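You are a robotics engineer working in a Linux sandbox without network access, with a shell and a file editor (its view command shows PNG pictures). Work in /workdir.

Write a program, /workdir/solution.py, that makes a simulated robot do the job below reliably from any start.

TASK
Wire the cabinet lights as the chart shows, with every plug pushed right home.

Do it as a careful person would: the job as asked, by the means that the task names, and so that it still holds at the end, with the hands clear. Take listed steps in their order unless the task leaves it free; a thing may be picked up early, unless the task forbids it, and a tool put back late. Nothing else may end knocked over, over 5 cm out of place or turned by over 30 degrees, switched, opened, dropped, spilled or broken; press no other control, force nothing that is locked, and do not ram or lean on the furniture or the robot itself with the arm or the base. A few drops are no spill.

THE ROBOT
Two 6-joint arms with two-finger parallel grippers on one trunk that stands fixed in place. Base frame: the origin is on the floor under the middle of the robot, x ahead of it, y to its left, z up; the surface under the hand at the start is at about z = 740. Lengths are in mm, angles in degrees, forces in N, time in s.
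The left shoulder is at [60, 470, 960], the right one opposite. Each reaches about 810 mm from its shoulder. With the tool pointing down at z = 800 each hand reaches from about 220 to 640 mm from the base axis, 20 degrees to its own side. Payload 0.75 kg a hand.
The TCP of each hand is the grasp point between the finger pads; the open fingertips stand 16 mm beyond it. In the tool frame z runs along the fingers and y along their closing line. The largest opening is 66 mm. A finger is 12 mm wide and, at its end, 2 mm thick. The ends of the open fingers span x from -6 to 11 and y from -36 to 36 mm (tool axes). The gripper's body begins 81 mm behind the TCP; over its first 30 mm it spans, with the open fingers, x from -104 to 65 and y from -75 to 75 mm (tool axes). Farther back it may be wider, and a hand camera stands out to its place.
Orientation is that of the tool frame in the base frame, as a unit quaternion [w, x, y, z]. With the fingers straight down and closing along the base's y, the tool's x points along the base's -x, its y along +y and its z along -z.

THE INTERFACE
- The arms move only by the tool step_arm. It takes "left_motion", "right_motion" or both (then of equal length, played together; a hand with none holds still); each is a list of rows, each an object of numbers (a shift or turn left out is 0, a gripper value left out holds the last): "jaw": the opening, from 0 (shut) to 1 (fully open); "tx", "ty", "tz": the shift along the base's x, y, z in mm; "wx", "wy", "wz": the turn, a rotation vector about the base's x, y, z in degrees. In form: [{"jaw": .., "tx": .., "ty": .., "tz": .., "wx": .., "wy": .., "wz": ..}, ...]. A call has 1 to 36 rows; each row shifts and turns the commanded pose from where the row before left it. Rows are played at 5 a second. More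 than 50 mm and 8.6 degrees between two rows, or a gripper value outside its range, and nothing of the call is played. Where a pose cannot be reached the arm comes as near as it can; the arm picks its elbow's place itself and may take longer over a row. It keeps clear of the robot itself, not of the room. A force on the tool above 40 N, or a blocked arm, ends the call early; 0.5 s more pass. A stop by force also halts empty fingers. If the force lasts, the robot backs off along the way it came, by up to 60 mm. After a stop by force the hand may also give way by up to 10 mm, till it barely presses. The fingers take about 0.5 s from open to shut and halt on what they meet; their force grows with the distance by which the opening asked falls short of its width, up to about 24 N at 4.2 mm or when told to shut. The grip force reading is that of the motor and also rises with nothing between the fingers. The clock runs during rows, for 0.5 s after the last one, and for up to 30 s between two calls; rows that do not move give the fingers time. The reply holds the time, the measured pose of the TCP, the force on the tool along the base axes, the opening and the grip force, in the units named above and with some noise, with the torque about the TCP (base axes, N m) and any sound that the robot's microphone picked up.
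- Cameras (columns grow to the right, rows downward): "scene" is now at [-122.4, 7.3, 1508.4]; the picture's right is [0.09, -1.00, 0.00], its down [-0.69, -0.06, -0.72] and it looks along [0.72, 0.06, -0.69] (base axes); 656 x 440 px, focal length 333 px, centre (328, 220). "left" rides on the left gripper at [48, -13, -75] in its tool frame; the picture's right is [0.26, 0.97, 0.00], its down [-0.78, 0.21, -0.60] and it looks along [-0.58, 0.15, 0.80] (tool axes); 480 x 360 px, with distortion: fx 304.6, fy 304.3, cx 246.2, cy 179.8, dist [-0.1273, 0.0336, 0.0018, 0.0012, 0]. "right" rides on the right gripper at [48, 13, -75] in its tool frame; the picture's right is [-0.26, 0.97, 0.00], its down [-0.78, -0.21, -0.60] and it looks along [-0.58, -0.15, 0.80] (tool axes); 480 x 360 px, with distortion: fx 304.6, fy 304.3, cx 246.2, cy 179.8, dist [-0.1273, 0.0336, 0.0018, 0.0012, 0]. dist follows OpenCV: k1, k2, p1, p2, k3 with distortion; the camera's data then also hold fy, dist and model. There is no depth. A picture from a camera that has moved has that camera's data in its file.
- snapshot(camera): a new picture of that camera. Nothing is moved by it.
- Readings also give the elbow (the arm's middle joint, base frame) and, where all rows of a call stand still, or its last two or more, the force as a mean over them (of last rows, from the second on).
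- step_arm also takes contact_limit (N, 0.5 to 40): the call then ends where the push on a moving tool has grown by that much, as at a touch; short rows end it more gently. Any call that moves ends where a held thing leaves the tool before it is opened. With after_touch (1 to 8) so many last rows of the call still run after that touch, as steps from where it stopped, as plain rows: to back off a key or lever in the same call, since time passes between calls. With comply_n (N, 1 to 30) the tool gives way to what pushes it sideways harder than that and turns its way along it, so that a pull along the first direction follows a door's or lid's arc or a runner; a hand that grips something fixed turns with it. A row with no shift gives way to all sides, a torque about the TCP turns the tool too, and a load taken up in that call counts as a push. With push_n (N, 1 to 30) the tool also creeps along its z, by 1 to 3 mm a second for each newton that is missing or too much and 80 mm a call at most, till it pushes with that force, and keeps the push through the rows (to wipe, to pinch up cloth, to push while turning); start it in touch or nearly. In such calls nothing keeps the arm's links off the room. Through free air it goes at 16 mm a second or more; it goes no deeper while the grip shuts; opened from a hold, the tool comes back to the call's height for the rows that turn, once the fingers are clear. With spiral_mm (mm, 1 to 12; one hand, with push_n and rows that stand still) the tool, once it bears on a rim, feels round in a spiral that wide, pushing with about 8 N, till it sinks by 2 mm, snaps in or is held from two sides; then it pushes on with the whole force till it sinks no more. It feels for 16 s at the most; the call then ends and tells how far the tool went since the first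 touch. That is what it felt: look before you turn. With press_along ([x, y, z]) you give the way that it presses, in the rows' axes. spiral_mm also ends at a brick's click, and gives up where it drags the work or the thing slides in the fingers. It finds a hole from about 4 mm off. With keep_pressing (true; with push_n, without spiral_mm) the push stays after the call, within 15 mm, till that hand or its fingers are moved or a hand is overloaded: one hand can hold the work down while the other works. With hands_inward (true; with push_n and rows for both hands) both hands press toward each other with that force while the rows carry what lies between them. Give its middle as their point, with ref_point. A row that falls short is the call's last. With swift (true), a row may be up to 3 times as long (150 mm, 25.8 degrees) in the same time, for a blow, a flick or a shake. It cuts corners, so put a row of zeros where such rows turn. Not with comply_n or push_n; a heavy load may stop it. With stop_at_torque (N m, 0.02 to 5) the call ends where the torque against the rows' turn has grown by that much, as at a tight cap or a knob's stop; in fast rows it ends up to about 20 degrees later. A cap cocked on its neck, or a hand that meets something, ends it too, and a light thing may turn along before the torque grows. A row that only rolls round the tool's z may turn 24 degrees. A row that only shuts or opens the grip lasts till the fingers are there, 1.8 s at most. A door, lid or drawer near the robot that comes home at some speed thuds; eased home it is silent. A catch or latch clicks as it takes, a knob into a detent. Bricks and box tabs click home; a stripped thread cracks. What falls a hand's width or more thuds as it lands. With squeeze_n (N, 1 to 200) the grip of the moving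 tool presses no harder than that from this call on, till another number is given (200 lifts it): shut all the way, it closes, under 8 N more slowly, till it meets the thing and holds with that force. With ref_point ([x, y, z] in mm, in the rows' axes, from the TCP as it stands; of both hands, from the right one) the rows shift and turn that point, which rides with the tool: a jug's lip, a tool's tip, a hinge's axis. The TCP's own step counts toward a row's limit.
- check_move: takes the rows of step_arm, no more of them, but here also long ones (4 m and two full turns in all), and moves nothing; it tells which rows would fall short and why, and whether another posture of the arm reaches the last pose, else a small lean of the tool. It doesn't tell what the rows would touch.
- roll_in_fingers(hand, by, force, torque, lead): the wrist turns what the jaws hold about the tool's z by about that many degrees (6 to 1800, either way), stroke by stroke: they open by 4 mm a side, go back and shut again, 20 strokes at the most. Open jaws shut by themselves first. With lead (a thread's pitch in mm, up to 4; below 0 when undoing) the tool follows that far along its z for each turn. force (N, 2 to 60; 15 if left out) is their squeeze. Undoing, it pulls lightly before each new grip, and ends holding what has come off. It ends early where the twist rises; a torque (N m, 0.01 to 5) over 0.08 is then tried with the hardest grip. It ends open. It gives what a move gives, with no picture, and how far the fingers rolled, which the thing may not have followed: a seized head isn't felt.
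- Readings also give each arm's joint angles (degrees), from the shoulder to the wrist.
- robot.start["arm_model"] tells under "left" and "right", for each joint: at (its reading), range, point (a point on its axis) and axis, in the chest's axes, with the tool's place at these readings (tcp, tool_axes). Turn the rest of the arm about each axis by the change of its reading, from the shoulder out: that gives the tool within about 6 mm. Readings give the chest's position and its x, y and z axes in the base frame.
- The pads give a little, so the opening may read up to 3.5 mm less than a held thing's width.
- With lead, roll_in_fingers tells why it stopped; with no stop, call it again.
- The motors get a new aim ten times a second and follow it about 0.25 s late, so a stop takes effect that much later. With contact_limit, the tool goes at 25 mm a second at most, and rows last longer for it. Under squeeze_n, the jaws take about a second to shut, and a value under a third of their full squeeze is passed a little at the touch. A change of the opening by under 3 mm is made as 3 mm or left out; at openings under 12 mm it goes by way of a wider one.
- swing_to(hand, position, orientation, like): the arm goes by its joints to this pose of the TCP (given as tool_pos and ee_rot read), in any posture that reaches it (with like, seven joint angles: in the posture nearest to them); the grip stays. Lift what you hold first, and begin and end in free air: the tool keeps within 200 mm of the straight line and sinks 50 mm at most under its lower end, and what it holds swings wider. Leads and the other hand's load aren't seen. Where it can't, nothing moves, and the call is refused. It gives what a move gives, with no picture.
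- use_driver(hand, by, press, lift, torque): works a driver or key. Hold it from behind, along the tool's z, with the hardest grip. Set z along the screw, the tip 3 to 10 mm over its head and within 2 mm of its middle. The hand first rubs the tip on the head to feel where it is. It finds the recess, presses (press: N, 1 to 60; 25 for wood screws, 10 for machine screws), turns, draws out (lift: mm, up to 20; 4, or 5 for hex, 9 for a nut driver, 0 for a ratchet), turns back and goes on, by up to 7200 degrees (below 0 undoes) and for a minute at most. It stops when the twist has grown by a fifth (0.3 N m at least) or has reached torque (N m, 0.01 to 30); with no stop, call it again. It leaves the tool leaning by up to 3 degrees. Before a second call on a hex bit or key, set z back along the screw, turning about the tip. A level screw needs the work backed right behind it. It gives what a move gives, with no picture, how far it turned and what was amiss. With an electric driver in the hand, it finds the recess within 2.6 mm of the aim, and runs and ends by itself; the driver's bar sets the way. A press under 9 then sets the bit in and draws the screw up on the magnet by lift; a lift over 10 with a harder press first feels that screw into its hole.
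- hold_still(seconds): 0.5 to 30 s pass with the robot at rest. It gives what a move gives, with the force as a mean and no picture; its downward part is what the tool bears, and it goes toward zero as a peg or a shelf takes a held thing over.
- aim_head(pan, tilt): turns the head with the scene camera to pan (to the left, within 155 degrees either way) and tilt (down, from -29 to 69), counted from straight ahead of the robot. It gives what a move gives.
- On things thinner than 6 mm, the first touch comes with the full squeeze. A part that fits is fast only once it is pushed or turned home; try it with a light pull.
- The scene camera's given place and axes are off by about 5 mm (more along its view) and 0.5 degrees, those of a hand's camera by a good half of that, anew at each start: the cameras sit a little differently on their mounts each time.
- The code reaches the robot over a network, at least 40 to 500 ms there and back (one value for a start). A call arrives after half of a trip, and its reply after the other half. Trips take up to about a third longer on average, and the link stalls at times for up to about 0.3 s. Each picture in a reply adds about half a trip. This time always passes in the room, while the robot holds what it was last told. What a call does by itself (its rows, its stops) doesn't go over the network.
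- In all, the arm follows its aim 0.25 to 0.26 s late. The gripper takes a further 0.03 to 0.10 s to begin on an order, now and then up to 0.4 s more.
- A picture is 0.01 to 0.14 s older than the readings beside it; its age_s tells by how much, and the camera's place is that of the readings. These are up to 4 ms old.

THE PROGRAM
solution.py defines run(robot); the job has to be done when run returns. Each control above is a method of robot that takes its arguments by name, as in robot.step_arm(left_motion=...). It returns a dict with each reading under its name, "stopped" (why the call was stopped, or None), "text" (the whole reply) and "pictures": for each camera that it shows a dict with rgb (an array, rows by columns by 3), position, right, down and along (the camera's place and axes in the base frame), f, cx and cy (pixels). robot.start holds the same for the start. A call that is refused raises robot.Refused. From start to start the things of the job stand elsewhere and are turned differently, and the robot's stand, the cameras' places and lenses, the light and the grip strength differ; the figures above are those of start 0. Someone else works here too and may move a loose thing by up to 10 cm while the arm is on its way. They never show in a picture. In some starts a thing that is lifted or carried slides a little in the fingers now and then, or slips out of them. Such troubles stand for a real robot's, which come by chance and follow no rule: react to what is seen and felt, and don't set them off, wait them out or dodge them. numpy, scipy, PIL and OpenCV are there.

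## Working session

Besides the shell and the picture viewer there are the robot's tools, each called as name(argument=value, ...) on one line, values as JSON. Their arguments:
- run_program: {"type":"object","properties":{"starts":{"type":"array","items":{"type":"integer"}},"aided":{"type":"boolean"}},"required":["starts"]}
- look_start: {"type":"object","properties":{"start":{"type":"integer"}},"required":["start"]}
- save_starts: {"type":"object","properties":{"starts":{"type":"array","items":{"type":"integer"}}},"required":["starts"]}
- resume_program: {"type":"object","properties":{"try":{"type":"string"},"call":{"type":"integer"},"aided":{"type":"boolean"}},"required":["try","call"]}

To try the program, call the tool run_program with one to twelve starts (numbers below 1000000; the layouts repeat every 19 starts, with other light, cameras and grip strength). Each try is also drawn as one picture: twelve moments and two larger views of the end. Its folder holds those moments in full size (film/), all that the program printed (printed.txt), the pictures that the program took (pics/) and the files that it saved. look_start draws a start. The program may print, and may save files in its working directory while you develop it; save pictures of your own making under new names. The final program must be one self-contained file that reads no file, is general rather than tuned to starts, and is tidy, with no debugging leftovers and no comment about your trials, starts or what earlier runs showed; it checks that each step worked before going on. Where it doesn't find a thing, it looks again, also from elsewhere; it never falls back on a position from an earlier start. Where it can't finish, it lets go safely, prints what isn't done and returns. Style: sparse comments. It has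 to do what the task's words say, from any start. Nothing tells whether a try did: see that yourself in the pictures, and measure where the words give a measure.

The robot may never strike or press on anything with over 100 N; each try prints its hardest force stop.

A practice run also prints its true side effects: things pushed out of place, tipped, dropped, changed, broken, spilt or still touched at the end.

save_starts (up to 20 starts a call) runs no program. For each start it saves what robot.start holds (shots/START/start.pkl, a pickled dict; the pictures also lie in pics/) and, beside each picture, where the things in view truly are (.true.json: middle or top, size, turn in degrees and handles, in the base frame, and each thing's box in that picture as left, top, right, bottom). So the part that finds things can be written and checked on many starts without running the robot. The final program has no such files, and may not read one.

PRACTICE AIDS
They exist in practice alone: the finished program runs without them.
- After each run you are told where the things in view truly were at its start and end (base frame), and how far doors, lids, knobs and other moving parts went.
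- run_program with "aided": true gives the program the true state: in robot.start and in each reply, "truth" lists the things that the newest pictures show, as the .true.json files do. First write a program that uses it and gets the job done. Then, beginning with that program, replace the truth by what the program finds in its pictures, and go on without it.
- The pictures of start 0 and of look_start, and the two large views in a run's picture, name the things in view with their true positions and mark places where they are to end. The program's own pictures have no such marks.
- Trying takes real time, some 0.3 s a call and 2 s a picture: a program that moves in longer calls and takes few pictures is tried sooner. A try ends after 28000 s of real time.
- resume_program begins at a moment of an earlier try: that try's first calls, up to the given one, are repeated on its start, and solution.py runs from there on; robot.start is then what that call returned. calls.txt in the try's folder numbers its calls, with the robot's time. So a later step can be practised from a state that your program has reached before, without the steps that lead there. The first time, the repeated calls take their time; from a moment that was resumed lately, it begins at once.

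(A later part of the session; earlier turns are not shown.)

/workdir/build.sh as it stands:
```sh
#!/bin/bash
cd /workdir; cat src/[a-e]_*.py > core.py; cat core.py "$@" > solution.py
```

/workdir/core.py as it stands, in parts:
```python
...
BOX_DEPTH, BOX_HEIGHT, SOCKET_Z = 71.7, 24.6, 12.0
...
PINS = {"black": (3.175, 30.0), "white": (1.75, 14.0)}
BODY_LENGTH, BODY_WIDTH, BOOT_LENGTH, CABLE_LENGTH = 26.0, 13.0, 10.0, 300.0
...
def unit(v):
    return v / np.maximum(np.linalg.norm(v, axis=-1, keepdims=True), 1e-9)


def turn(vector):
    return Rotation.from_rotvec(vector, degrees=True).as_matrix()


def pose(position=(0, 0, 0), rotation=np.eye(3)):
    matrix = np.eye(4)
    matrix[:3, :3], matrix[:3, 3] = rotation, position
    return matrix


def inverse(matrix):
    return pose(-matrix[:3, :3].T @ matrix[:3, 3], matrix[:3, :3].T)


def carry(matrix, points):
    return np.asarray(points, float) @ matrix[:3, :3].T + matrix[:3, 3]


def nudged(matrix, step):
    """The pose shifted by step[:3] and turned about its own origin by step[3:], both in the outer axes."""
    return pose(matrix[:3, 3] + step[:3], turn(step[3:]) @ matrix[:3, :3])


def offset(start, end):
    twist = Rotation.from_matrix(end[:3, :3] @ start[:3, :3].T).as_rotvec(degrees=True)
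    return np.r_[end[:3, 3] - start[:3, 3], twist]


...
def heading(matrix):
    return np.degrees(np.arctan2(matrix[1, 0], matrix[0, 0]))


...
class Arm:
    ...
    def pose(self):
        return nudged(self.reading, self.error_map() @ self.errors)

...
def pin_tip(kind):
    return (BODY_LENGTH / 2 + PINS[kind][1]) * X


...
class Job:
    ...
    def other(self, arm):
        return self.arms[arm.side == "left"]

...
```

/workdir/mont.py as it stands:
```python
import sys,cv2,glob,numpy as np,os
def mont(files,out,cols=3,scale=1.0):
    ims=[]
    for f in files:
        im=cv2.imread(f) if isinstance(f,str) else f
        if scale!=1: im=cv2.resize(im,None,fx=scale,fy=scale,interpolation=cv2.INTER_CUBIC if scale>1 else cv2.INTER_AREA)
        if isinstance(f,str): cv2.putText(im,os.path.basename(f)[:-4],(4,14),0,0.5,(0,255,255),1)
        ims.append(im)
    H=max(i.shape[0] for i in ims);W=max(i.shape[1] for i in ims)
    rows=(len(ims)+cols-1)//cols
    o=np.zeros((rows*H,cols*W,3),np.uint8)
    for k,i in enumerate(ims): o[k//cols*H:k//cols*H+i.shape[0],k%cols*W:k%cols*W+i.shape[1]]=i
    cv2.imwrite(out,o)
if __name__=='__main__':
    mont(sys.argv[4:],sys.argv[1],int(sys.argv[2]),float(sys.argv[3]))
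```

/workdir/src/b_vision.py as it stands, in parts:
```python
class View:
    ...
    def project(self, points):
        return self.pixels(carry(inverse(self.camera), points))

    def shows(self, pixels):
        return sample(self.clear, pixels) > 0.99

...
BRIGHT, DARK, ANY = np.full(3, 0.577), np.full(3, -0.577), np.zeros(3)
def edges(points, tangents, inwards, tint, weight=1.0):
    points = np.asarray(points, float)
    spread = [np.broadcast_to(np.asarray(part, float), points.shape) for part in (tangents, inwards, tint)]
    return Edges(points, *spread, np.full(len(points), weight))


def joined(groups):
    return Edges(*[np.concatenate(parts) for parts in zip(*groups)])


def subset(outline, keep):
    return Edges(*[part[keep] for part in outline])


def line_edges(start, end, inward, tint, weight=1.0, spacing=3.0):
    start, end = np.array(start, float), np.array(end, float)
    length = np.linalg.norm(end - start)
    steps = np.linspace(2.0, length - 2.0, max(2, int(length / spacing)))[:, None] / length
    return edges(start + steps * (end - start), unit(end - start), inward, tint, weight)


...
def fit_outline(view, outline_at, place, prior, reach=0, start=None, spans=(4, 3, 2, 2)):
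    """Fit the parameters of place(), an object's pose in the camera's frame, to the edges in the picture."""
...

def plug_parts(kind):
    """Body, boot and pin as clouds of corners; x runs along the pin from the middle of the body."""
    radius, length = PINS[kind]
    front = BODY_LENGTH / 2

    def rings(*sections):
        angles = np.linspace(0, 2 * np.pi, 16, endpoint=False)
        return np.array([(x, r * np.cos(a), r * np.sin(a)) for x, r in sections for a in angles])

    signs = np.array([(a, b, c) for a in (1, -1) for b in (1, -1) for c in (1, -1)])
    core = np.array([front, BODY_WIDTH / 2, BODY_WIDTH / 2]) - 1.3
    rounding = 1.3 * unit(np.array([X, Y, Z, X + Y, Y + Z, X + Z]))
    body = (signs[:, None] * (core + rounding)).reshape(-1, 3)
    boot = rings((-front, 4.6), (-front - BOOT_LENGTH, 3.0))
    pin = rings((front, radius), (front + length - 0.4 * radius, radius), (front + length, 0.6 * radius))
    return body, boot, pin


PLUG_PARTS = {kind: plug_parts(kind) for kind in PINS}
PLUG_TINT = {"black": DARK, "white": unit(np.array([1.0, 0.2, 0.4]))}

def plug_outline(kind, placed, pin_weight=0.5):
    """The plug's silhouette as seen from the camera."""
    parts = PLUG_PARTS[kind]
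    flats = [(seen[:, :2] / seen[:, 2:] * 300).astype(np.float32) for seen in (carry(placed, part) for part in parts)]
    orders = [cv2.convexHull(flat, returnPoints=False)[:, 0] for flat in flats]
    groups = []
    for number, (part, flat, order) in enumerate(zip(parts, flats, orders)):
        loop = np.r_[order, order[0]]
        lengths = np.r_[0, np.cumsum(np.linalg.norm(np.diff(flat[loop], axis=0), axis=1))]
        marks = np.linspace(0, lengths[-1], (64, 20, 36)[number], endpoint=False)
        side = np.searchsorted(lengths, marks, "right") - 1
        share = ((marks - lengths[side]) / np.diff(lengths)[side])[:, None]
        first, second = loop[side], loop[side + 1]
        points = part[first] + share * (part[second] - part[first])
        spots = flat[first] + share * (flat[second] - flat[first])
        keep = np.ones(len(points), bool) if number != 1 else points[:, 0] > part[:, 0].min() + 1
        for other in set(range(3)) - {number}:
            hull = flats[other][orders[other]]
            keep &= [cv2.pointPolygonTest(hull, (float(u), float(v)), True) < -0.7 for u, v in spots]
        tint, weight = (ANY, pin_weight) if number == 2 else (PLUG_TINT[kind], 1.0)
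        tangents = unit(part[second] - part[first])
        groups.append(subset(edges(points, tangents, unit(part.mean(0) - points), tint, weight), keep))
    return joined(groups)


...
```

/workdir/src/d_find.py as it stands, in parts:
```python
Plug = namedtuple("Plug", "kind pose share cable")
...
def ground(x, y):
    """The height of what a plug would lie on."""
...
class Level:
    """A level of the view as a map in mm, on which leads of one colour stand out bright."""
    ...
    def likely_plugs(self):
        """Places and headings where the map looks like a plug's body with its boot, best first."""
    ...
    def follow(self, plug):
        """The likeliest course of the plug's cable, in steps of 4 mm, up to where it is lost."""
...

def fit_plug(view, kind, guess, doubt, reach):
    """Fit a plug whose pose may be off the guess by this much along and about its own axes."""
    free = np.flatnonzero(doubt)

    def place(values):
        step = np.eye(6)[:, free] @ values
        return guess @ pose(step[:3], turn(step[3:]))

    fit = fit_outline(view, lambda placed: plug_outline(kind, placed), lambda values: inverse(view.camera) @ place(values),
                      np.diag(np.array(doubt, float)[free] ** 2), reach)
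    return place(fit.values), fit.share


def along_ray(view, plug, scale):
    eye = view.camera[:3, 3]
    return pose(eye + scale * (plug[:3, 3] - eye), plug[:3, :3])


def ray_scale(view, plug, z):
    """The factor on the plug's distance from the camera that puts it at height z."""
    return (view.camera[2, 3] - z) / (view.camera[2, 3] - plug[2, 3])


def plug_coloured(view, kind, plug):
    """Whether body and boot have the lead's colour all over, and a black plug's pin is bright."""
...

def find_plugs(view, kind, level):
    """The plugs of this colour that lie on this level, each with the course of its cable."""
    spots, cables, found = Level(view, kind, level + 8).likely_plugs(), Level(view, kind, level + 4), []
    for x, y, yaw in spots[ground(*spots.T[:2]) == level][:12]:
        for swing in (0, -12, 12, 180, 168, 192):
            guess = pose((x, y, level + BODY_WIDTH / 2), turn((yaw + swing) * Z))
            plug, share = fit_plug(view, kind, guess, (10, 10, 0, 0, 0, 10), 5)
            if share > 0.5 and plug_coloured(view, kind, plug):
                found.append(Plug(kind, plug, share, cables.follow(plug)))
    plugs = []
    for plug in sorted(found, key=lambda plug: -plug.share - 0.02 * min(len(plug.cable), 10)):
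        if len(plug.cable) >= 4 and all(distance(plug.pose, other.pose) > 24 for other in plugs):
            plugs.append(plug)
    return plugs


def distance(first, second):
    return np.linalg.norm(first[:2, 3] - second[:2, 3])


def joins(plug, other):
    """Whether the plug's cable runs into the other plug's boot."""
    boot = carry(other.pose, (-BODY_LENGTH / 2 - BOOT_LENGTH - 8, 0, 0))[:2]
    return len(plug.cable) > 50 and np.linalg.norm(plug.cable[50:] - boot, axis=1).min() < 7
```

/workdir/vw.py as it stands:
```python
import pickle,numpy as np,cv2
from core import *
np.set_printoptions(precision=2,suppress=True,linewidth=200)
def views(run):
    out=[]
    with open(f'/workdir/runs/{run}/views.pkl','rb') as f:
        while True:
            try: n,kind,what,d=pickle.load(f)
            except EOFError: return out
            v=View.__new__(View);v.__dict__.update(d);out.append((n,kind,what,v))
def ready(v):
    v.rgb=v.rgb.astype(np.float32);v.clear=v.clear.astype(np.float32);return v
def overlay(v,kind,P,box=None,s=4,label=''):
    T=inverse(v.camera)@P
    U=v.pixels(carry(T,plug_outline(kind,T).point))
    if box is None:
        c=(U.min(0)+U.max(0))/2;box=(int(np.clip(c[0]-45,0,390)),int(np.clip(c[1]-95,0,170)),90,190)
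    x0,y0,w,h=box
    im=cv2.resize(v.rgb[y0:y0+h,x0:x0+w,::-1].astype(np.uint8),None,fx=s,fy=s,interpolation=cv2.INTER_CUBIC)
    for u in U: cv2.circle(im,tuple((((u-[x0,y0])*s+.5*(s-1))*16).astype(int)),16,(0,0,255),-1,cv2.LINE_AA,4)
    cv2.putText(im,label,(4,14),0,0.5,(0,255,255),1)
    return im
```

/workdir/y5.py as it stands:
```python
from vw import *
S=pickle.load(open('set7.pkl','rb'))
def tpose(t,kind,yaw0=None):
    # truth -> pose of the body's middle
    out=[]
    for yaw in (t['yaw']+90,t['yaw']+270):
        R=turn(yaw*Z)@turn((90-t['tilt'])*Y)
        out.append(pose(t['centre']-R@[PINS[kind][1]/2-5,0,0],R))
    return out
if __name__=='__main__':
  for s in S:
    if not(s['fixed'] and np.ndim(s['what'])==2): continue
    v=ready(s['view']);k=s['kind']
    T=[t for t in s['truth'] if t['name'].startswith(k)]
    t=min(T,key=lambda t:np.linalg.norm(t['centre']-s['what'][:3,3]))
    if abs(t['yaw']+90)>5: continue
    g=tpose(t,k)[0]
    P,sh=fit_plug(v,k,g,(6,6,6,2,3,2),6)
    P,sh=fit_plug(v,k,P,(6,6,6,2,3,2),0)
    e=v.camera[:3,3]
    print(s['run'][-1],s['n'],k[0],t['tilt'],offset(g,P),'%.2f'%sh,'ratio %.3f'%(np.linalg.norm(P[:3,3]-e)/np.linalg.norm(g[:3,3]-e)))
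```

```bash
cd /workdir; df -h . | tail -1; cp -r src src_v1; python3 - <<'E'
import re
p='src/b_vision.py';s=open(p).read()
a=s.index('def plug_parts(kind):');b=s.index('PLUG_PARTS =')
s=s[:a]+'''# A plug's outline as it shows, less the mirroring edges: body length, width and rounding, pin radius and reach.
PLUG_LOOKS = {"black": (25.2, 12.3, 1.4, 3.15, 43.0), "white": (25.8, 13.0, 1.95, 1.6, 26.5)}


def plug_parts(kind):
    """Body, boot and pin as clouds of corners; x runs along the pin from the middle of the body."""
    length, width, rounding, radius, tip = PLUG_LOOKS[kind]

    def rings(*sections):
        angles = np.linspace(0, 2 * np.pi, 16, endpoint=False)
        return np.array([(x, r * np.cos(a), r * np.sin(a)) for x, r in sections for a in angles])

    signs = np.array([(a, b, c) for a in (1, -1) for b in (1, -1) for c in (1, -1)])
    corner = np.array([length, width, width]) / 2 - rounding + rounding * unit(np.array([X, Y, Z, X + Y, Y + Z, X + Z]))
    body = (signs[:, None] * corner).reshape(-1, 3)
    boot = rings((-length / 2, 4.0), (-length / 2 - BOOT_LENGTH, 2.8))
    dome = [(tip - radius + radius * np.sin(a), radius * np.cos(a)) for a in np.radians([0, 25, 50, 75])]
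    return body, boot, rings((length / 2, radius), *dome)


'''+s[b:]
s=s.replace('def plug_outline(kind, placed, pin_weight=0.5):','def plug_outline(kind, placed):')
s=s.replace('''        tint, weight = (ANY, pin_weight) if number == 2 else (PLUG_TINT[kind], 1.0)
''','''        at_tip = points[:, 0] > part[:, 0].max() - PINS[kind][0]
        tint, weight = (ANY, 0.5 + at_tip) if number == 2 else (PLUG_TINT[kind], 1.0)
''')
open(p,'w').write(s)
p='src/d_find.py';s=open(p).read()
a=s.index('def fit_plug(');b=s.index('def along_ray')
s=s[:a]+'''def behind_box(view, points):
    ray = points[:, None] + unit(view.camera[:3, 3] - points)[:, None] * np.array([-1.0, 4, 10, 20])[:, None]
    return ((ground(ray[..., 0], ray[..., 1]) == BOX_HEIGHT) & (ray[..., 2] < BOX_HEIGHT - 5)).any(1)


def fit_plug(view, kind, guess, doubt, reach, dips=(0,)):
    """Fit a plug that may be off the guess by this much along and about its own axes, starting from each dip."""
    free, to_camera = np.flatnonzero(doubt), inverse(view.camera)
    spread = np.array(doubt, float)[free]

    def place(values):
        step = np.eye(6)[:, free] @ values
        return to_camera @ guess @ pose(step[:3], turn(step[3:]))

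    def outline_at(placed):
        outline = plug_outline(kind, placed)
        return subset(outline, ~behind_box(view, carry(view.camera @ placed, outline.point)))

    fits = [fit_outline(view, outline_at, place, np.diag(spread ** 2), reach, dip * (free == 4)) for dip in dips]
    best = max(fits, key=lambda fit: fit.share - 0.015 * ((fit.values / spread) ** 2).sum())
    return view.camera @ place(best.values), best.share * min(1.0, best.support / 25)


'''+s[b:]
a=s.index('def find_plugs(');b=s.index('def distance')
s=s[:a]+'''def fit_loose(view, kind, x, y, z, yaw):
    """The plug, flat or tilted, that best fits at about this place and heading."""
    fits = [fit_plug(view, kind, pose((x, y, z), turn((yaw + swing) * Z)), (10, 10, 0, 0, 0, 10), 5)
            for swing in (0, -12, 12)]
    flat, share = max(fits, key=lambda fit: fit[1])
    if 0.35 < share < 0.85:
        tilted = fit_plug(view, kind, flat, (10, 10, 8, 0, 20, 8), 4, dips=(-15, 12, 24, 38))
        if tilted[1] > share + 0.08:
            return tilted
    return flat, share


def find_plugs(view, kind, level):
    """The plugs of this colour that lie on this level, each with the course of its cable."""
    spots, cables, found = Level(view, kind, level + 8).likely_plugs(), Level(view, kind, level + 4), []
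    on_level = np.any([ground(spots[:, 0] + step, spots[:, 1]) == level for step in (-20, 0, 20)], axis=0)
    for x, y, yaw in spots[on_level][:12]:
        for about in (0, 180):
            plug, share = fit_loose(view, kind, x, y, level + BODY_WIDTH / 2, yaw + about)
            if share > 0.5 and plug_coloured(view, kind, plug):
                flat = along_ray(view, plug, ray_scale(view, plug, level + BODY_WIDTH / 2))
                found.append(Plug(kind, plug, share, cables.follow(flat)))
    plugs = []
    for plug in sorted(found, key=lambda plug: -plug.share - 0.02 * min(len(plug.cable), 10)):
        if len(plug.cable) >= 3 and all(distance(plug.pose, other.pose) > 24 for other in plugs):
            plugs.append(plug)
    return plugs


'''+s[b:]
s=s.replace('''def joins(''','''def dip(plug):
    """How far the pin points below the level."""
    return -np.degrees(np.arcsin(plug[2, 0]))


def joins(''').replace("reach, dip * (free == 4)) for dip in dips]","reach, start * (free == 4)) for start in dips]")
open(p,'w').write(s)
E
./build.sh; cat > y10.py <<'E'
from vw import *
from y5 import tpose,S
import time,sys
from multiprocessing import Pool
def job(i):
    s=S[i];v=ready(s['view']);k=s['kind'];t0=time.time();out=[]
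    T=[t for t in s['truth'] if t['name'].startswith(k)]
    TP=[tpose(t,k) for t in T];hit=set()
    for lv in (0,BOX_HEIGHT):
        for p in find_plugs(v,k,lv):
            d=[min(np.linalg.norm(v.project(q[:3,3])-v.project(p.pose[:3,3])) for q in tp) for tp in TP]
            j=int(np.argmin(d))
            if d[j]<10:
                q=min(TP[j],key=lambda q:abs(offset(q,p.pose)[5]));e=offset(q,p.pose);hit.add(j)
                if T[j]['tilt']!=90 or p.share<0.7 or abs(e[3:]).max()>8: out.append(f"   ok lv{lv:.0f} {q[:3,3].round()} tilt {T[j]['tilt']} err {e.round()} {p.share:.2f} {len(p.cable)}")
            else: out.append(f'   FALSE lv{lv:.0f} {p.pose[:3,3].round()} {heading(p.pose):.0f} {dip(p.pose):.0f} {p.share:.2f} {len(p.cable)}')
    for j,tp in enumerate(TP):
        if j not in hit and v.shows(v.project(carry(tp[0],[(-25,0,0),(0,7,0),(0,-7,0),(25,0,0)]))).all(): out.append(f"   MISS {T[j]['centre']} {T[j]['yaw']} {T[j]['tilt']} d {np.linalg.norm(v.camera[:3,3]-T[j]['centre']):.0f}")
    return f"{s['run'][-1]} {s['n']} {k} {time.time()-t0:.1f}s",out
I=[i for i,s in enumerate(S) if np.ndim(s['what'])==0][::2]
with Pool(2) as P:
    for h,o in P.imap(job,I): print(h,*o,sep='\n')
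E
OMP_NUM_THREADS=1 python3 y10.py
```

```text
/dev/vda        252G  2.5G   79G   3% /
0 9 black 2.4s
   ok lv0 [212. 240.   6.] tilt 90 err [  0.  -1.  -4.  -0. -11.   1.] 0.97 79
0 92 black 2.2s
   ok lv0 [ 96. 260.  16.] tilt 71 err [  3.   2. -11.   1.  -2.   3.] 0.87 30
   ok lv25 [ 96. 260.  16.] tilt 71 err [-1. -2. -2.  1.  1.  4.] 0.88 27
0 113 black 1.7s
   FALSE lv0 [120.  83.   7.] -21 -0 0.99 15
   ok lv0 [ 95. 256.  16.] tilt 71 err [ 2. -1. -7. -0. -2.  2.] 0.82 23
   ok lv25 [ 95. 256.  16.] tilt 71 err [-1. -1.  1. -0.  1.  2.] 0.82 20
0 133 black 1.7s
   FALSE lv0 [121.  83.   6.] -22 -0 0.98 16
   ok lv0 [ 95. 256.  16.] tilt 71 err [  3.  -1. -10.  -6. -18.  -0.] 0.73 23
   ok lv25 [ 95. 256.  16.] tilt 71 err [-1. -1. -1.  0.  0.  3.] 0.81 21
0 178 black 1.7s
   ok lv0 [ 95. 256.  16.] tilt 71 err [ 2. -2. -9. -0. -2.  3.] 0.76 26
   ok lv25 [ 95. 256.  16.] tilt 71 err [-1. -2. -0. -0.  0.  4.] 0.75 23
0 208 white 3.2s
   ok lv0 [212.  31.   6.] tilt 90 err [ 5. -0. -3. -0. 29.  2.] 0.93 76
   FALSE lv0 [69. 90.  7.] 83 31 0.79 52
   FALSE lv0 [69. 53.  7.] 91 -0 0.69 65
   FALSE lv25 [ 44. 162.  36.] 97 36 0.74 7
0 252 white 3.0s
   FALSE lv25 [32. 45. 41.] 159 2 0.70 22
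   FALSE lv25 [ 43. 161.  42.] 95 40 0.67 52
0 269 white 3.1s
   FALSE lv0 [69. 74.  7.] 86 12 0.95 22
   FALSE lv25 [ 44. 224.  35.] 97 39 0.73 22
   FALSE lv25 [31. 45. 43.] 159 -2 0.69 21
0 320 white 3.8s
   FALSE lv0 [  69. -193.    6.] 78 42 0.83 53
   FALSE lv0 [  69. -238.    7.] -80 47 0.71 46
   FALSE lv0 [  69. -342.    7.] -86 23 0.70 57
   FALSE lv0 [  70. -296.    7.] 88 -0 0.65 19
   FALSE lv0 [   8. -340.    7.] -90 0 0.54 70
   FALSE lv25 [   9. -325.   29.] -95 6 0.51 61
0 361 white 3.3s
   ok lv0 [ -25. -180.   11.] tilt 72 err [  0.  -2.  -4. -15. -10.   0.] 0.88 33
   FALSE lv0 [  70. -241.    7.] -80 35 0.79 62
   FALSE lv0 [  70. -207.    7.] 89 0 0.67 45
   FALSE lv25 [  40. -126.   46.] -72 43 0.66 12
9 9 black 2.8s
9 65 black 2.5s
   ok lv0 [100. 261.  16.] tilt 71 err [  6.   6. -17.   1.  -5.   3.] 0.83 25
9 100 black 2.6s
   ok lv0 [100. 261.  16.] tilt 71 err [  6.   6. -18.   1.  -6.   3.] 0.84 24
9 144 black 2.4s
   ok lv0 [111. 151.  16.] tilt 71 err [-2. -0.  3.  0.  1. -4.] 0.60 17
9 152 black 2.4s
   ok lv0 [111. 151.  16.] tilt 71 err [-2. -1.  3.  1. -0. -5.] 0.55 17
9 160 black 2.3s
   ok lv0 [111. 151.  16.] tilt 71 err [-2. -0.  2.  1. -0. -4.] 0.65 17
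9 168 black 2.5s
   ok lv0 [111. 151.  16.] tilt 71 err [-3. -1.  4.  1.  0. -5.] 0.63 56
9 172 black 1.8s
   ok lv25 [ 96. 254.  16.] tilt 71 err [-11.   2.  31.   1.  16.  10.] 0.63 18
9 178 white 3.0s
   ok lv0 [212.  30.   6.] tilt 90 err [ 6.  0. -1. -0. 29.  2.] 1.00 75
   ok lv0 [212. -50.   6.] tilt 90 err [ 2.  0.  3.  0. 29. -5.] 0.93 62
   FALSE lv0 [70. 57.  6.] 93 0 0.74 65
   FALSE lv25 [ 6. 74. 47.] 86 47 0.63 4
9 207 white 3.0s
   ok lv0 [213.  27.   6.] tilt 90 err [ 5. -0. -1.  0. 29.  1.] 0.98 67
   FALSE lv0 [69. 74.  6.] 89 0 0.83 44
9 236 white 3.4s
   ok lv0 [212. -50.   6.] tilt 90 err [ 3.  0.  1. -0. 28. -7.] 0.91 79
   FALSE lv0 [69. 74.  6.] 87 0 0.81 43
9 268 white 3.6s
   ok lv0 [ 212. -195.    6.] tilt 90 err [ 3. -1.  1.  0. 30. -2.] 1.00 47
   ok lv0 [ 212. -115.    6.] tilt 90 err [ 4.  0.  0. -0. 27.  5.] 0.96 6
   FALSE lv0 [  70. -297.    6.] 94 -19 0.80 15
   FALSE lv0 [   9. -344.    8.] -95 35 0.79 71
   FALSE lv0 [  69. -342.    8.] -85 25 0.78 58
   FALSE lv0 [  69. -239.    7.] -81 46 0.68 36
   FALSE lv25 [   9. -323.   32.] -96 7 0.58 61
9 303 white 3.7s
   ok lv0 [ 212. -113.    6.] tilt 90 err [ 2. -0.  2.  0. 30.  6.] 0.95 3
   FALSE lv0 [  70. -297.    6.] 95 -18 0.77 12
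   FALSE lv0 [  70. -238.    6.] -80 42 0.71 32
   FALSE lv0 [  69. -339.    6.] -90 -0 0.63 56
   FALSE lv0 [  69. -189.    6.] 92 0 0.51 53
   FALSE lv0 [  12. -343.   10.] -114 29 0.62 4
   FALSE lv25 [   9. -316.   40.] -93 10 0.56 61
9 388 white 3.0s
   FALSE lv0 [  69. -327.    6.] -84 23 0.88 54
   FALSE lv0 [  68. -195.    7.] 90 -2 0.84 50
   FALSE lv25 [  63. -191.   31.] 83 32 0.62 8
9 437 white 3.2s
   FALSE lv0 [  69. -307.    5.] 89 4 0.75 33
9 484 white 3.6s
   ok lv0 [ -13. -310.   13.] tilt 89 err [-0. -2. -7. -0. -1. -0.] 0.91 9
   FALSE lv0 [  71. -340.    6.] -81 32 0.83 78
   ok lv0 [ -30. -214.   11.] tilt 69 err [  0.   0.  -4.   5. -20.  -2.] 0.74 20
   FALSE lv0 [  70. -216.    6.] 94 0 0.84 3
   FALSE lv0 [  70. -308.    6.] -92 -0 0.77 3
9 504 white 3.5s
   ok lv0 [ -44. -219.   11.] tilt 68 err [ 0. -0.  1. -1.  3.  1.] 0.93 22
   FALSE lv0 [  69. -337.    9.] -93 -6 0.84 77
   FALSE lv0 [  70. -217.    6.] -85 -0 0.81 76
   FALSE lv0 [  70. -309.    6.] -91 -0 0.78 3
```

```bash
cd /workdir; cat > y11.py <<'E'
from vw import *
from y5 import tpose,S
from mont import mont
ims=[]
def crop(v,q,w,s,lab):
    c=v.project(carry(q,(4,0,0)));x0=int(np.clip(c[0]-w/2,0,480-w));y0=int(np.clip(c[1]-w*.65,0,360-w*1.3))
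    im=cv2.resize(v.rgb[y0:y0+int(w*1.3),x0:x0+w,::-1].astype(np.uint8),(250,325),interpolation=cv2.INTER_CUBIC)
    cv2.putText(im,lab,(4,14),0,0.5,(0,0,255),1);return im
want={'0':[208,210,215,222,224,234,361,363,368,326],'9':[178,180,182,187,268,504,484,371]}
for s in S:
    if s['n'] in want[s['run'][-1]] and s['kind']=='white':
        v=s['view'];T=[t for t in s['truth'] if t['name'].startswith('w')]
        Q=[tpose(t,'white')[0] for t in T];q=min(Q,key=lambda q:np.linalg.norm(v.project(q[:3,3])-[240,170]))
        d=np.linalg.norm(q[:3,3]-v.camera[:3,3])
        ims.append(crop(v,q,int(14000/d),0,f"{s['run'][-1]} {s['n']} d{d:.0f}"))
mont(ims,'v/a.png',6)
E
python3 y11.py
```

```text
(no output)
```

View /workdir/v/a.png

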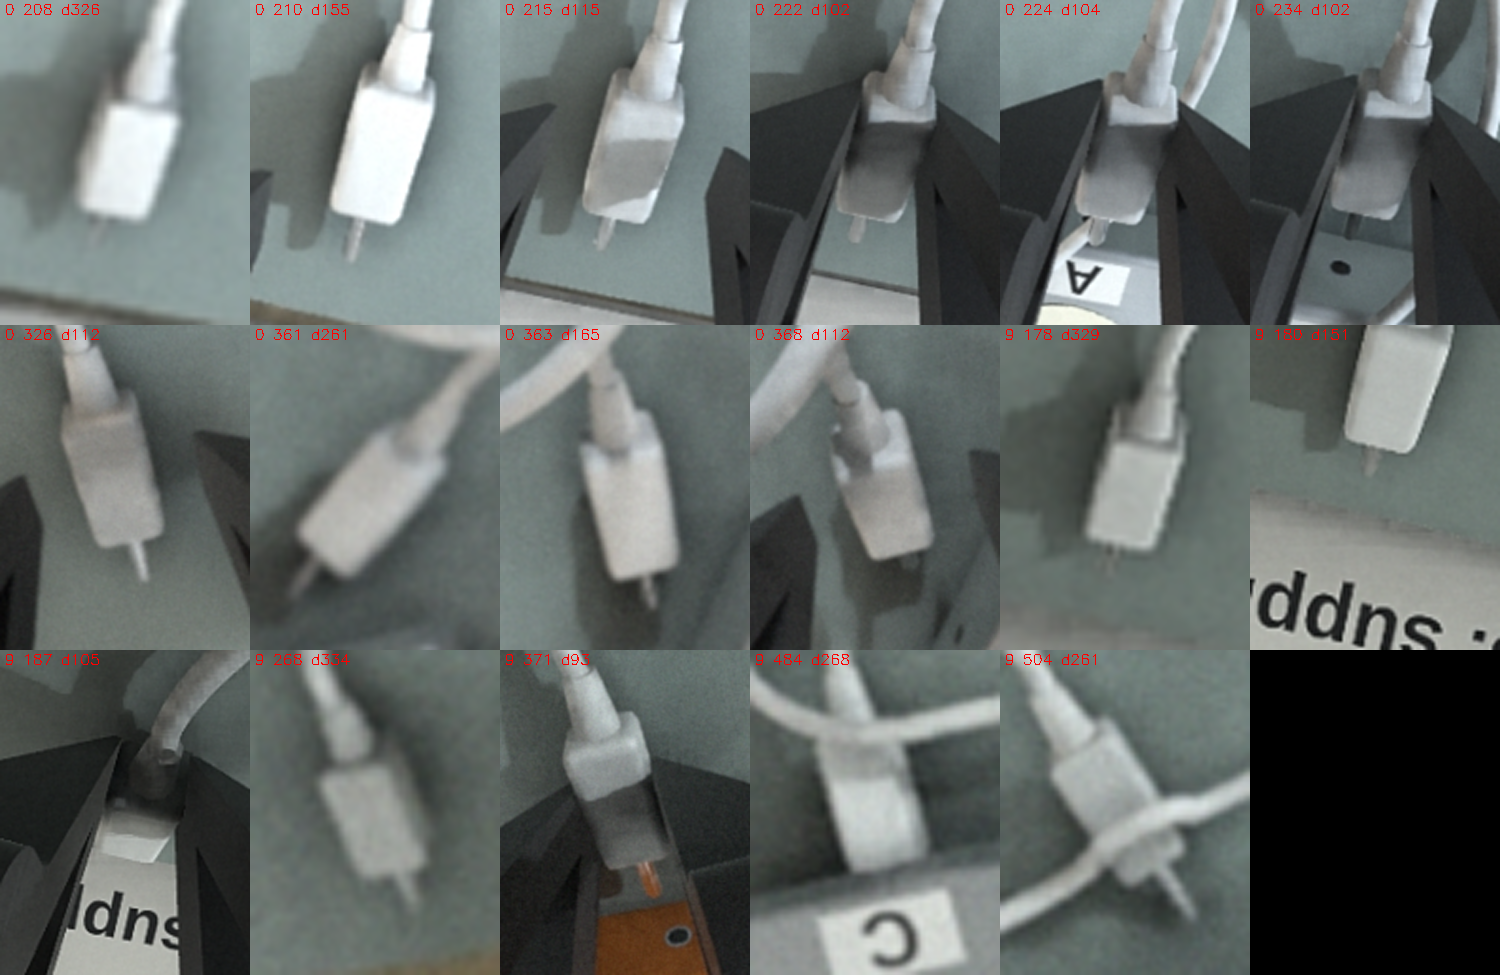

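```bash
cd /workdir; python3 - <<'E'
p='src/b_vision.py';s=open(p).read()
s=s.replace('''        groups.append(subset(edges(points, tangents, unit(part.mean(0) - points), tint, weight), keep))
    return joined(groups)
''','''        if number == 0 and kind == "white":
            weight = np.where(points[:, 2] < 0, 0.5, 1.0)
        groups.append(subset(edges(points, tangents, unit(part.mean(0) - points), tint, weight), keep))
    eye = inverse(placed)[:3, 3]
    if kind == "white" and abs(eye[0]) > BODY_LENGTH:
        x, z = np.sign(eye[0]) * (BODY_LENGTH / 2 - 0.7), BODY_WIDTH / 2 - 0.6
        groups.append(line_edges((x, -6, z), (x, 6, z), -x * X, ANY, spacing=1.2))
    return joined(groups)
''').replace('''"""The plug's silhouette as seen from the camera."""''','''"""The plug's silhouette as seen from the camera; a white one also shows the near edge of its top."""''')
open(p,'w').write(s)
p='src/d_find.py';s=open(p).read()
s=s.replace('''            if share > 0.5 and plug_coloured(view, kind, plug):''','''            if share > 0.5 and not sunk(plug) and plug_coloured(view, kind, plug):''')
s=s.replace('''def fit_loose(''','''def sunk(plug):
    """Whether the plug would lie inside a box."""
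    x, y, z = carry(plug, [(x, y, 0) for x in (-10, 0, 10) for y in (-3, 3)]).T
    return (z < ground(x, y) - 9).any()


def fit_loose(''')
s=s.replace("if 0.35 < share < 0.85:","if 0.35 < share < 0.8:").replace("if tilted[1] > share + 0.08:","if tilted[1] > share + 0.12:")
open(p,'w').write(s)
E
./build.sh; cat > y12.py <<'E'
from vw import *
from y5 import tpose,S
import time,sys
from multiprocessing import Pool
def job(i):
    s=S[i];v=ready(s['view']);k=s['kind'];t0=time.time()
    T=[t for t in s['truth'] if t['name'].startswith(k)]
    if not T: return ''
    t=min(T,key=lambda t:np.linalg.norm(t['centre']-s['what'][:3,3]))
    if np.linalg.norm(t['centre']-s['what'][:3,3])>30: return ''
    q=min(tpose(t,k),key=lambda q:abs(offset(q,s['what'])[5]))
    if s['opening']<15:
        if not s['fixed']: return ''
        g=nudged(pose(q[:3,3],turn(heading(s['what'])*Z)),np.array([2,0,-1,0,0,0]))
        P,sh=fit_plug(v,k,g,(4,1.5,3,0,14,1),12,dips=(-14,-7,0,7,14,21,28))
    else:
        g=nudged(pose(q[:3,3],turn(heading(q)*Z)),np.array([4,3,-3,0,0,4]))
        P,sh=fit_plug(v,k,g,(10,10,8,0,15,10),18,dips=(-15,0,12,24,36))
    e=v.camera[:3,3];tip=lambda p:carry(p,pin_tip(k))
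    return f"{s['run'][-1]} {s['n']} {k[0]} {'held' if s['opening']<15 else 'near'} d{np.linalg.norm(e-q[:3,3]):.0f} dip {dip(q):.0f} -> {dip(P):.0f} yaw {offset(q,P)[5]:.0f} sh {sh:.2f} ratio {np.linalg.norm(e-P[:3,3])/np.linalg.norm(e-q[:3,3]):.3f} tip {(tip(P)-tip(q)).round(1)} {time.time()-t0:.2f}s"
I=[i for i,s in enumerate(S) if np.ndim(s['what'])==2]
with Pool(2) as P:
    R=[h for h in P.imap(job,I) if h]
print(*[r for r in R if 'held' in r][::2],sep='\n');print(*[r for r in R if 'near' in r][::2],sep='\n')
E
OMP_NUM_THREADS=1 python3 y12.py; OMP_NUM_THREADS=1 python3 y10.py | grep -A30 '^0 208' | head -60
```

```text
0 22 b held d101 dip 7 -> 7 yaw -0 sh 0.97 ratio 0.999 tip [1.9 0.2 1. ] 0.08s
0 33 b held d100 dip 8 -> 8 yaw 0 sh 0.79 ratio 0.998 tip [-0.6  1.5 -0. ] 0.08s
0 37 b held d100 dip 9 -> 9 yaw 0 sh 0.85 ratio 1.001 tip [-0.   0.1  0.1] 0.08s
0 41 b held d100 dip 8 -> 8 yaw 0 sh 0.88 ratio 1.002 tip [-0.3  0.4 -0.3] 0.08s
0 47 b held d98 dip 8 -> 9 yaw 0 sh 0.90 ratio 1.002 tip [ 0.6 -0.2 -0.7] 0.08s
0 73 b held d102 dip 8 -> 6 yaw -1 sh 0.69 ratio 1.013 tip [ 1.  -0.8  0. ] 0.07s
0 78 b held d101 dip 9 -> 8 yaw -0 sh 0.58 ratio 1.015 tip [ 0.8 -0.  -0.5] 0.07s
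0 147 b held d105 dip 10 -> -5 yaw -87 sh 0.18 ratio 1.028 tip [ 46.7 -41.9  12.1] 0.07s
0 157 b held d107 dip 3 -> 16 yaw 81 sh 0.09 ratio 1.030 tip [40.3 41.  -9.9] 0.07s
0 162 b held d107 dip 3 -> -11 yaw 85 sh 0.22 ratio 1.030 tip [45.2 40.  11.1] 0.07s
0 167 b held d98 dip -0 -> -2 yaw -17 sh 0.72 ratio 1.004 tip [  0.9 -10.6   1.2] 0.06s
0 230 w held d105 dip 12 -> 12 yaw -1 sh 0.60 ratio 1.022 tip [ 3.4 -1.  -1. ] 0.08s
0 234 w held d102 dip 12 -> 11 yaw -0 sh 0.76 ratio 1.025 tip [ 1.4 -0.3 -2. ] 0.07s
0 239 w held d102 dip 14 -> 4 yaw -2 sh 0.70 ratio 1.015 tip [ 1.1 -2.1  3. ] 0.08s
0 298 w held d97 dip 8 -> 12 yaw 0 sh 0.75 ratio 0.986 tip [-1.9 -2.8 -0.7] 0.08s
0 302 w held d97 dip 8 -> 13 yaw -0 sh 0.70 ratio 0.988 tip [-1.1 -1.5 -1.1] 0.08s
0 306 w held d97 dip 8 -> 11 yaw -1 sh 0.79 ratio 0.994 tip [-0.6 -1.5 -0.7] 0.08s
0 311 w held d96 dip 9 -> 13 yaw -0 sh 0.82 ratio 1.003 tip [-0.6 -1.9 -2.1] 0.07s
0 334 w held d97 dip 5 -> 11 yaw -1 sh 0.60 ratio 1.012 tip [ 3.9 -1.  -1.9] 0.07s
0 345 w held d98 dip -2 -> -4 yaw 0 sh 0.73 ratio 0.984 tip [0.8 0.7 3.2] 0.08s
0 349 w held d96 dip -2 -> -4 yaw -0 sh 0.74 ratio 0.996 tip [-1.3 -1.2  0.6] 0.07s
0 354 w held d96 dip -1 -> -9 yaw 1 sh 0.50 ratio 1.007 tip [-0.4 -0.4  3.2] 0.07s
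0 402 w held d96 dip 7 -> 12 yaw -1 sh 0.69 ratio 1.006 tip [-2.2 -3.6 -3.6] 0.07s
0 406 w held d98 dip -1 -> 1 yaw 0 sh 0.76 ratio 1.002 tip [-0.1 -0.3 -1.2] 0.07s
0 410 w held d98 dip -1 -> 0 yaw -0 sh 0.76 ratio 1.005 tip [ 0.3 -1.6 -0.8] 0.07s
0 415 w held d97 dip -0 -> 3 yaw -0 sh 0.69 ratio 0.999 tip [-0.3 -1.1 -1.4] 0.07s
9 28 b held d93 dip 3 -> 4 yaw 0 sh 0.89 ratio 1.012 tip [-1.4  2.8 -2.2] 0.08s
9 32 b held d95 dip 3 -> 3 yaw 0 sh 0.87 ratio 0.996 tip [-0.3  0.2  0.2] 0.08s
9 36 b held d94 dip 3 -> 3 yaw 0 sh 0.94 ratio 1.005 tip [ 0.9 -0.  -0.1] 0.08s
9 42 b held d95 dip 3 -> -0 yaw 0 sh 0.95 ratio 1.001 tip [0.3 0.  2.4] 0.07s
9 111 b held d99 dip 17 -> 15 yaw -0 sh 0.90 ratio 0.981 tip [-2.  -2.6  2.6] 0.08s
9 122 b held d97 dip 12 -> 4 yaw -1 sh 0.85 ratio 1.011 tip [ 1.2 -0.9  4.6] 0.08s
9 126 b held d96 dip 12 -> 12 yaw 1 sh 0.88 ratio 1.005 tip [ 0.4 -0.2 -0.4] 0.08s
9 131 b held d94 dip 10 -> 9 yaw 0 sh 0.91 ratio 1.006 tip [ 0.6 -0.1  0.1] 0.08s
9 326 w held d94 dip 10 -> 14 yaw -1 sh 0.67 ratio 1.011 tip [-1.5 -2.5 -3.2] 0.08s
9 330 w held d96 dip 11 -> 3 yaw 1 sh 0.60 ratio 1.011 tip [0.2 0.4 2.4] 0.08s
9 335 w held d96 dip 11 -> 13 yaw -0 sh 0.81 ratio 1.006 tip [-0.3 -0.5 -1.7] 0.08s
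9 359 w held d92 dip 12 -> 13 yaw -0 sh 0.58 ratio 1.029 tip [ 0.8 -0.8 -2.7] 0.09s
9 369 w held d95 dip -1 -> -3 yaw -0 sh 0.77 ratio 0.977 tip [0.4 1.4 3.6] 0.08s
9 373 w held d93 dip -0 -> -2 yaw 0 sh 0.83 ratio 1.001 tip [-0.8 -0.   0.5] 0.08s
9 377 w held d92 dip -0 -> -2 yaw 0 sh 0.76 ratio 1.004 tip [-0.3 -0.4  0.5] 0.08s
9 383 w held d93 dip 1 -> -3 yaw 0 sh 0.81 ratio 0.999 tip [-0.5 -0.3  1.7] 0.07s
9 415 w held d92 dip 11 -> 14 yaw -0 sh 0.83 ratio 1.011 tip [ 0.5 -0.6 -1.9] 0.08s
9 419 w held d92 dip 1 -> 6 yaw -2 sh 0.79 ratio 0.998 tip [ 0.  -0.4 -2. ] 0.08s
9 426 w held d91 dip 2 -> 7 yaw -1 sh 0.89 ratio 1.014 tip [ 0.2  0.2 -3.9] 0.08s
9 460 w held d92 dip 8 -> 12 yaw -1 sh 0.64 ratio 1.025 tip [-1.1 -1.6 -4.8] 0.08s
9 464 w held d95 dip 8 -> 8 yaw -0 sh 0.79 ratio 0.995 tip [-0.4 -0.4  0.4] 0.08s
9 468 w held d94 dip 8 -> 9 yaw -1 sh 0.79 ratio 1.005 tip [ 0.1 -0.7 -0.7] 0.08s
9 473 w held d94 dip 4 -> -0 yaw 1 sh 0.83 ratio 0.999 tip [-0.3  0.2  2. ] 0.07s
0 11 b near d153 dip -0 -> -0 yaw -0 sh 0.78 ratio 1.023 tip [ 2.4  2.4 -2.3] 0.07s
0 56 b near d151 dip -0 -> -1 yaw -0 sh 0.81 ratio 1.021 tip [ 1.6  2.1 -1.6] 0.06s
0 94 b near d139 dip 19 -> 20 yaw 6 sh 0.67 ratio 1.011 tip [ 0.5  2.7 -1.8] 0.06s
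0 102 b near d106 dip 19 -> 11 yaw 2 sh 0.60 ratio 1.022 tip [1.9 1.1 3. ] 0.06s
0 117 b near d108 dip 19 -> 18 yaw 2 sh 0.76 ratio 1.018 tip [ 0.9  2.3 -1.6] 0.06s
0 135 b near d154 dip 4 -> 5 yaw -1 sh 0.15 ratio 1.021 tip [-2.9 -1.5 -5. ] 0.06s
0 174 b near d157 dip 19 -> 38 yaw 3 sh 0.65 ratio 1.012 tip [ -5.    0.8 -13.7] 0.06s
0 184 b near d107 dip 19 -> 10 yaw 1 sh 0.61 ratio 1.025 tip [ 1.9 -0.9  3.3] 0.07s
0 198 b near d108 dip 19 -> 18 yaw 3 sh 0.70 ratio 1.005 tip [-0.9  1.4 -0.9] 0.06s
0 215 w near d115 dip -0 -> -1 yaw -0 sh 0.86 ratio 0.999 tip [-0.2 -0.4  0.6] 0.06s
0 285 w near d114 dip -0 -> -0 yaw 0 sh 0.88 ratio 0.996 tip [-1.3 -2.7  0.1] 0.07s
0 326 w near d112 dip -0 -> -1 yaw -0 sh 0.77 ratio 0.994 tip [-0.4 -1.6  0.6] 0.06s
0 368 w near d110 dip 21 -> 22 yaw -1 sh 0.77 ratio 1.011 tip [ 1.  -0.  -1.4] 0.06s
0 387 w near d114 dip -0 -> 3 yaw -0 sh 0.92 ratio 1.003 tip [ 0.4 -1.  -1.6] 0.06s
9 14 b near d112 dip -0 -> 0 yaw -0 sh 0.92 ratio 0.998 tip [0.2 4.  0.6] 0.06s
9 55 b near d111 dip -0 -> -1 yaw -0 sh 0.90 ratio 1.002 tip [1.1 3.2 1.3] 0.07s
9 72 b near d110 dip -0 -> -0 yaw 0 sh 0.91 ratio 1.002 tip [-0.   2.3  0.1] 0.06s
9 90 b near d113 dip -0 -> -1 yaw -0 sh 0.93 ratio 0.994 tip [-1.2  2.4  0.9] 0.07s
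9 105 b near d114 dip -0 -> -1 yaw 0 sh 0.89 ratio 0.997 tip [-1.2  2.8  0.6] 0.06s
9 148 b near d144 dip 19 -> 36 yaw -1 sh 0.59 ratio 0.918 tip [-9.4  1.9 -0. ] 0.07s
9 164 b near d144 dip 19 -> 35 yaw -1 sh 0.49 ratio 0.924 tip [-9.1  1.1 -0.5] 0.07s
9 183 w near d112 dip -0 -> 10 yaw 0 sh 0.67 ratio 1.014 tip [ 1.5  2.2 -4.2] 0.07s
9 197 w near d114 dip -0 -> 6 yaw 0 sh 0.80 ratio 0.994 tip [-0.7  1.5 -2.1] 0.07s
9 211 w near d112 dip -0 -> 38 yaw 2 sh 0.81 ratio 1.124 tip [  7.9   2.5 -20.9] 0.06s
9 226 w near d113 dip -0 -> 8 yaw 0 sh 0.73 ratio 1.004 tip [ 0.6  1.8 -3. ] 0.07s
9 240 w near d112 dip -0 -> 6 yaw 0 sh 0.79 ratio 1.014 tip [ 1.7  1.5 -2.9] 0.07s
9 255 w near d112 dip -0 -> 4 yaw -1 sh 0.83 ratio 0.989 tip [-0.8  1.2 -0.9] 0.07s
9 273 w near d112 dip -0 -> 2 yaw -0 sh 0.93 ratio 0.986 tip [-1.  2. -0.] 0.07s
9 290 w near d110 dip -0 -> 3 yaw -0 sh 0.91 ratio 0.999 tip [ 0.7  1.  -0.9] 0.07s
9 310 w near d112 dip -0 -> 3 yaw -1 sh 0.89 ratio 0.990 tip [-0.4  1.1 -0.6] 0.07s
9 351 w near d112 dip -0 -> 0 yaw -0 sh 0.80 ratio 0.990 tip [-0.9  0.8  0.7] 0.07s
9 395 w near d111 dip -0 -> 0 yaw -0 sh 0.79 ratio 1.002 tip [ 0.6  0.7 -0.1] 0.07s
9 444 w near d110 dip -0 -> 3 yaw -0 sh 0.70 ratio 1.017 tip [ 1.4 -0.  -2.6] 0.07s
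9 490 w near d107 dip 14 -> 16 yaw -0 sh 0.67 ratio 1.003 tip [ 1.5 -0.5 -0.3] 0.07s
9 510 w near d106 dip 22 -> 26 yaw 0 sh 0.79 ratio 0.988 tip [-0.2  0.6  0.1] 0.07s
0 208 white 3.5s
   FALSE lv25 [ 44. 165.  34.] 98 40 0.70 7
0 252 white 3.5s
   FALSE lv25 [32. 45. 41.] 159 1 0.69 22
0 269 white 3.4s
   FALSE lv25 [33. 45. 39.] 158 10 0.68 21
0 320 white 3.8s
0 361 white 3.5s
   ok lv0 [ -25. -180.   11.] tilt 72 err [ 0. -2. -4. -4. -2. -1.] 0.97 33
9 9 black 2.9s
9 65 black 2.7s
   ok lv0 [100. 261.  16.] tilt 71 err [  6.   6. -17.   1.  -6.   3.] 0.78 25
9 100 black 2.8s
   ok lv0 [100. 261.  16.] tilt 71 err [  4.   3. -10.   1. -19.  -2.] 0.76 25
9 144 black 2.8s
   ok lv0 [111. 151.  16.] tilt 71 err [-2. -0.  3.  0.  1. -4.] 0.60 17
9 152 black 2.8s
   ok lv0 [111. 151.  16.] tilt 71 err [-2. -1.  3.  1. -0. -5.] 0.55 17
9 160 black 2.8s
   ok lv0 [111. 151.  16.] tilt 71 err [-2. -0.  2.  1. -0. -4.] 0.65 17
9 168 black 2.8s
   ok lv0 [111. 151.  16.] tilt 71 err [-3. -1.  4.  1.  0. -5.] 0.63 56
9 172 black 2.2s
   ok lv25 [ 96. 254.  16.] tilt 71 err [-11.   2.  31.   1.  16.  10.] 0.63 18
9 178 white 3.7s
   FALSE lv25 [  42. -116.   38.] -80 21 0.54 71
9 207 white 3.7s
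9 236 white 3.6s
9 268 white 3.8s
   FALSE lv25 [   9. -326.   29.] -95 10 0.55 61
   FALSE lv25 [   9. -280.   48.] 90 35 0.50 5
```

```bash
cd /workdir; cat > y13.py <<'E'
from vw import *
from y5 import tpose,S
from mont import mont
ims=[]
want={'0':[94,102,107,135,174,184],'9':[148,164]}
for s in S:
    if s['n'] in want[s['run'][-1]] and np.ndim(s['what'])==2:
        v=ready(s['view']);k=s['kind'];T=[t for t in s['truth'] if t['name'].startswith(k)]
        t=min(T,key=lambda t:np.linalg.norm(t['centre']-s['what'][:3,3]))
        q=min(tpose(t,k),key=lambda q:abs(offset(q,s['what'])[5]))
        g=pose(q[:3,3],turn(heading(s['what'])*Z))
        P,sh=fit_plug(v,k,g,(10,10,8,15,15,10),18,dips=(-15,0,12,24,36))
        print(s['n'],t['yaw'],t['tilt'],Rotation.from_matrix(P[:3,:3]).as_euler('ZYX',degrees=True),sh)
        c=v.project(q[:3,3]);ims.append(overlay(v,k,P,(int(np.clip(c[0]-60,0,360)),int(np.clip(c[1]-80,0,180)),120,180),3,str(s['n'])))
mont(ims,'v/a.png',4)
E
python3 y13.py
```

```text
94 -98.0 71 [-3.02 20.38 13.81] 0.8418607606626537
102 -98.0 71 [-3.48 20.49 11.55] 0.9215932489745471
107 -101.0 72 [-9.37 18.17  3.94] 0.8386827850493174
135 -23.0 86 [-22.9    5.12   1.41] 0.7523857546615601
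174 -109.0 71 [-22.4   16.01   7.35] 0.438970319788888
184 -109.0 71 [-14.96  19.67  10.86] 0.9182838729332232
148 -98.0 71 [-12.62  20.34 -15.98] 0.858890440747579
164 -98.0 71 [-12.68  20.24 -15.9 ] 0.8694770289136874
```

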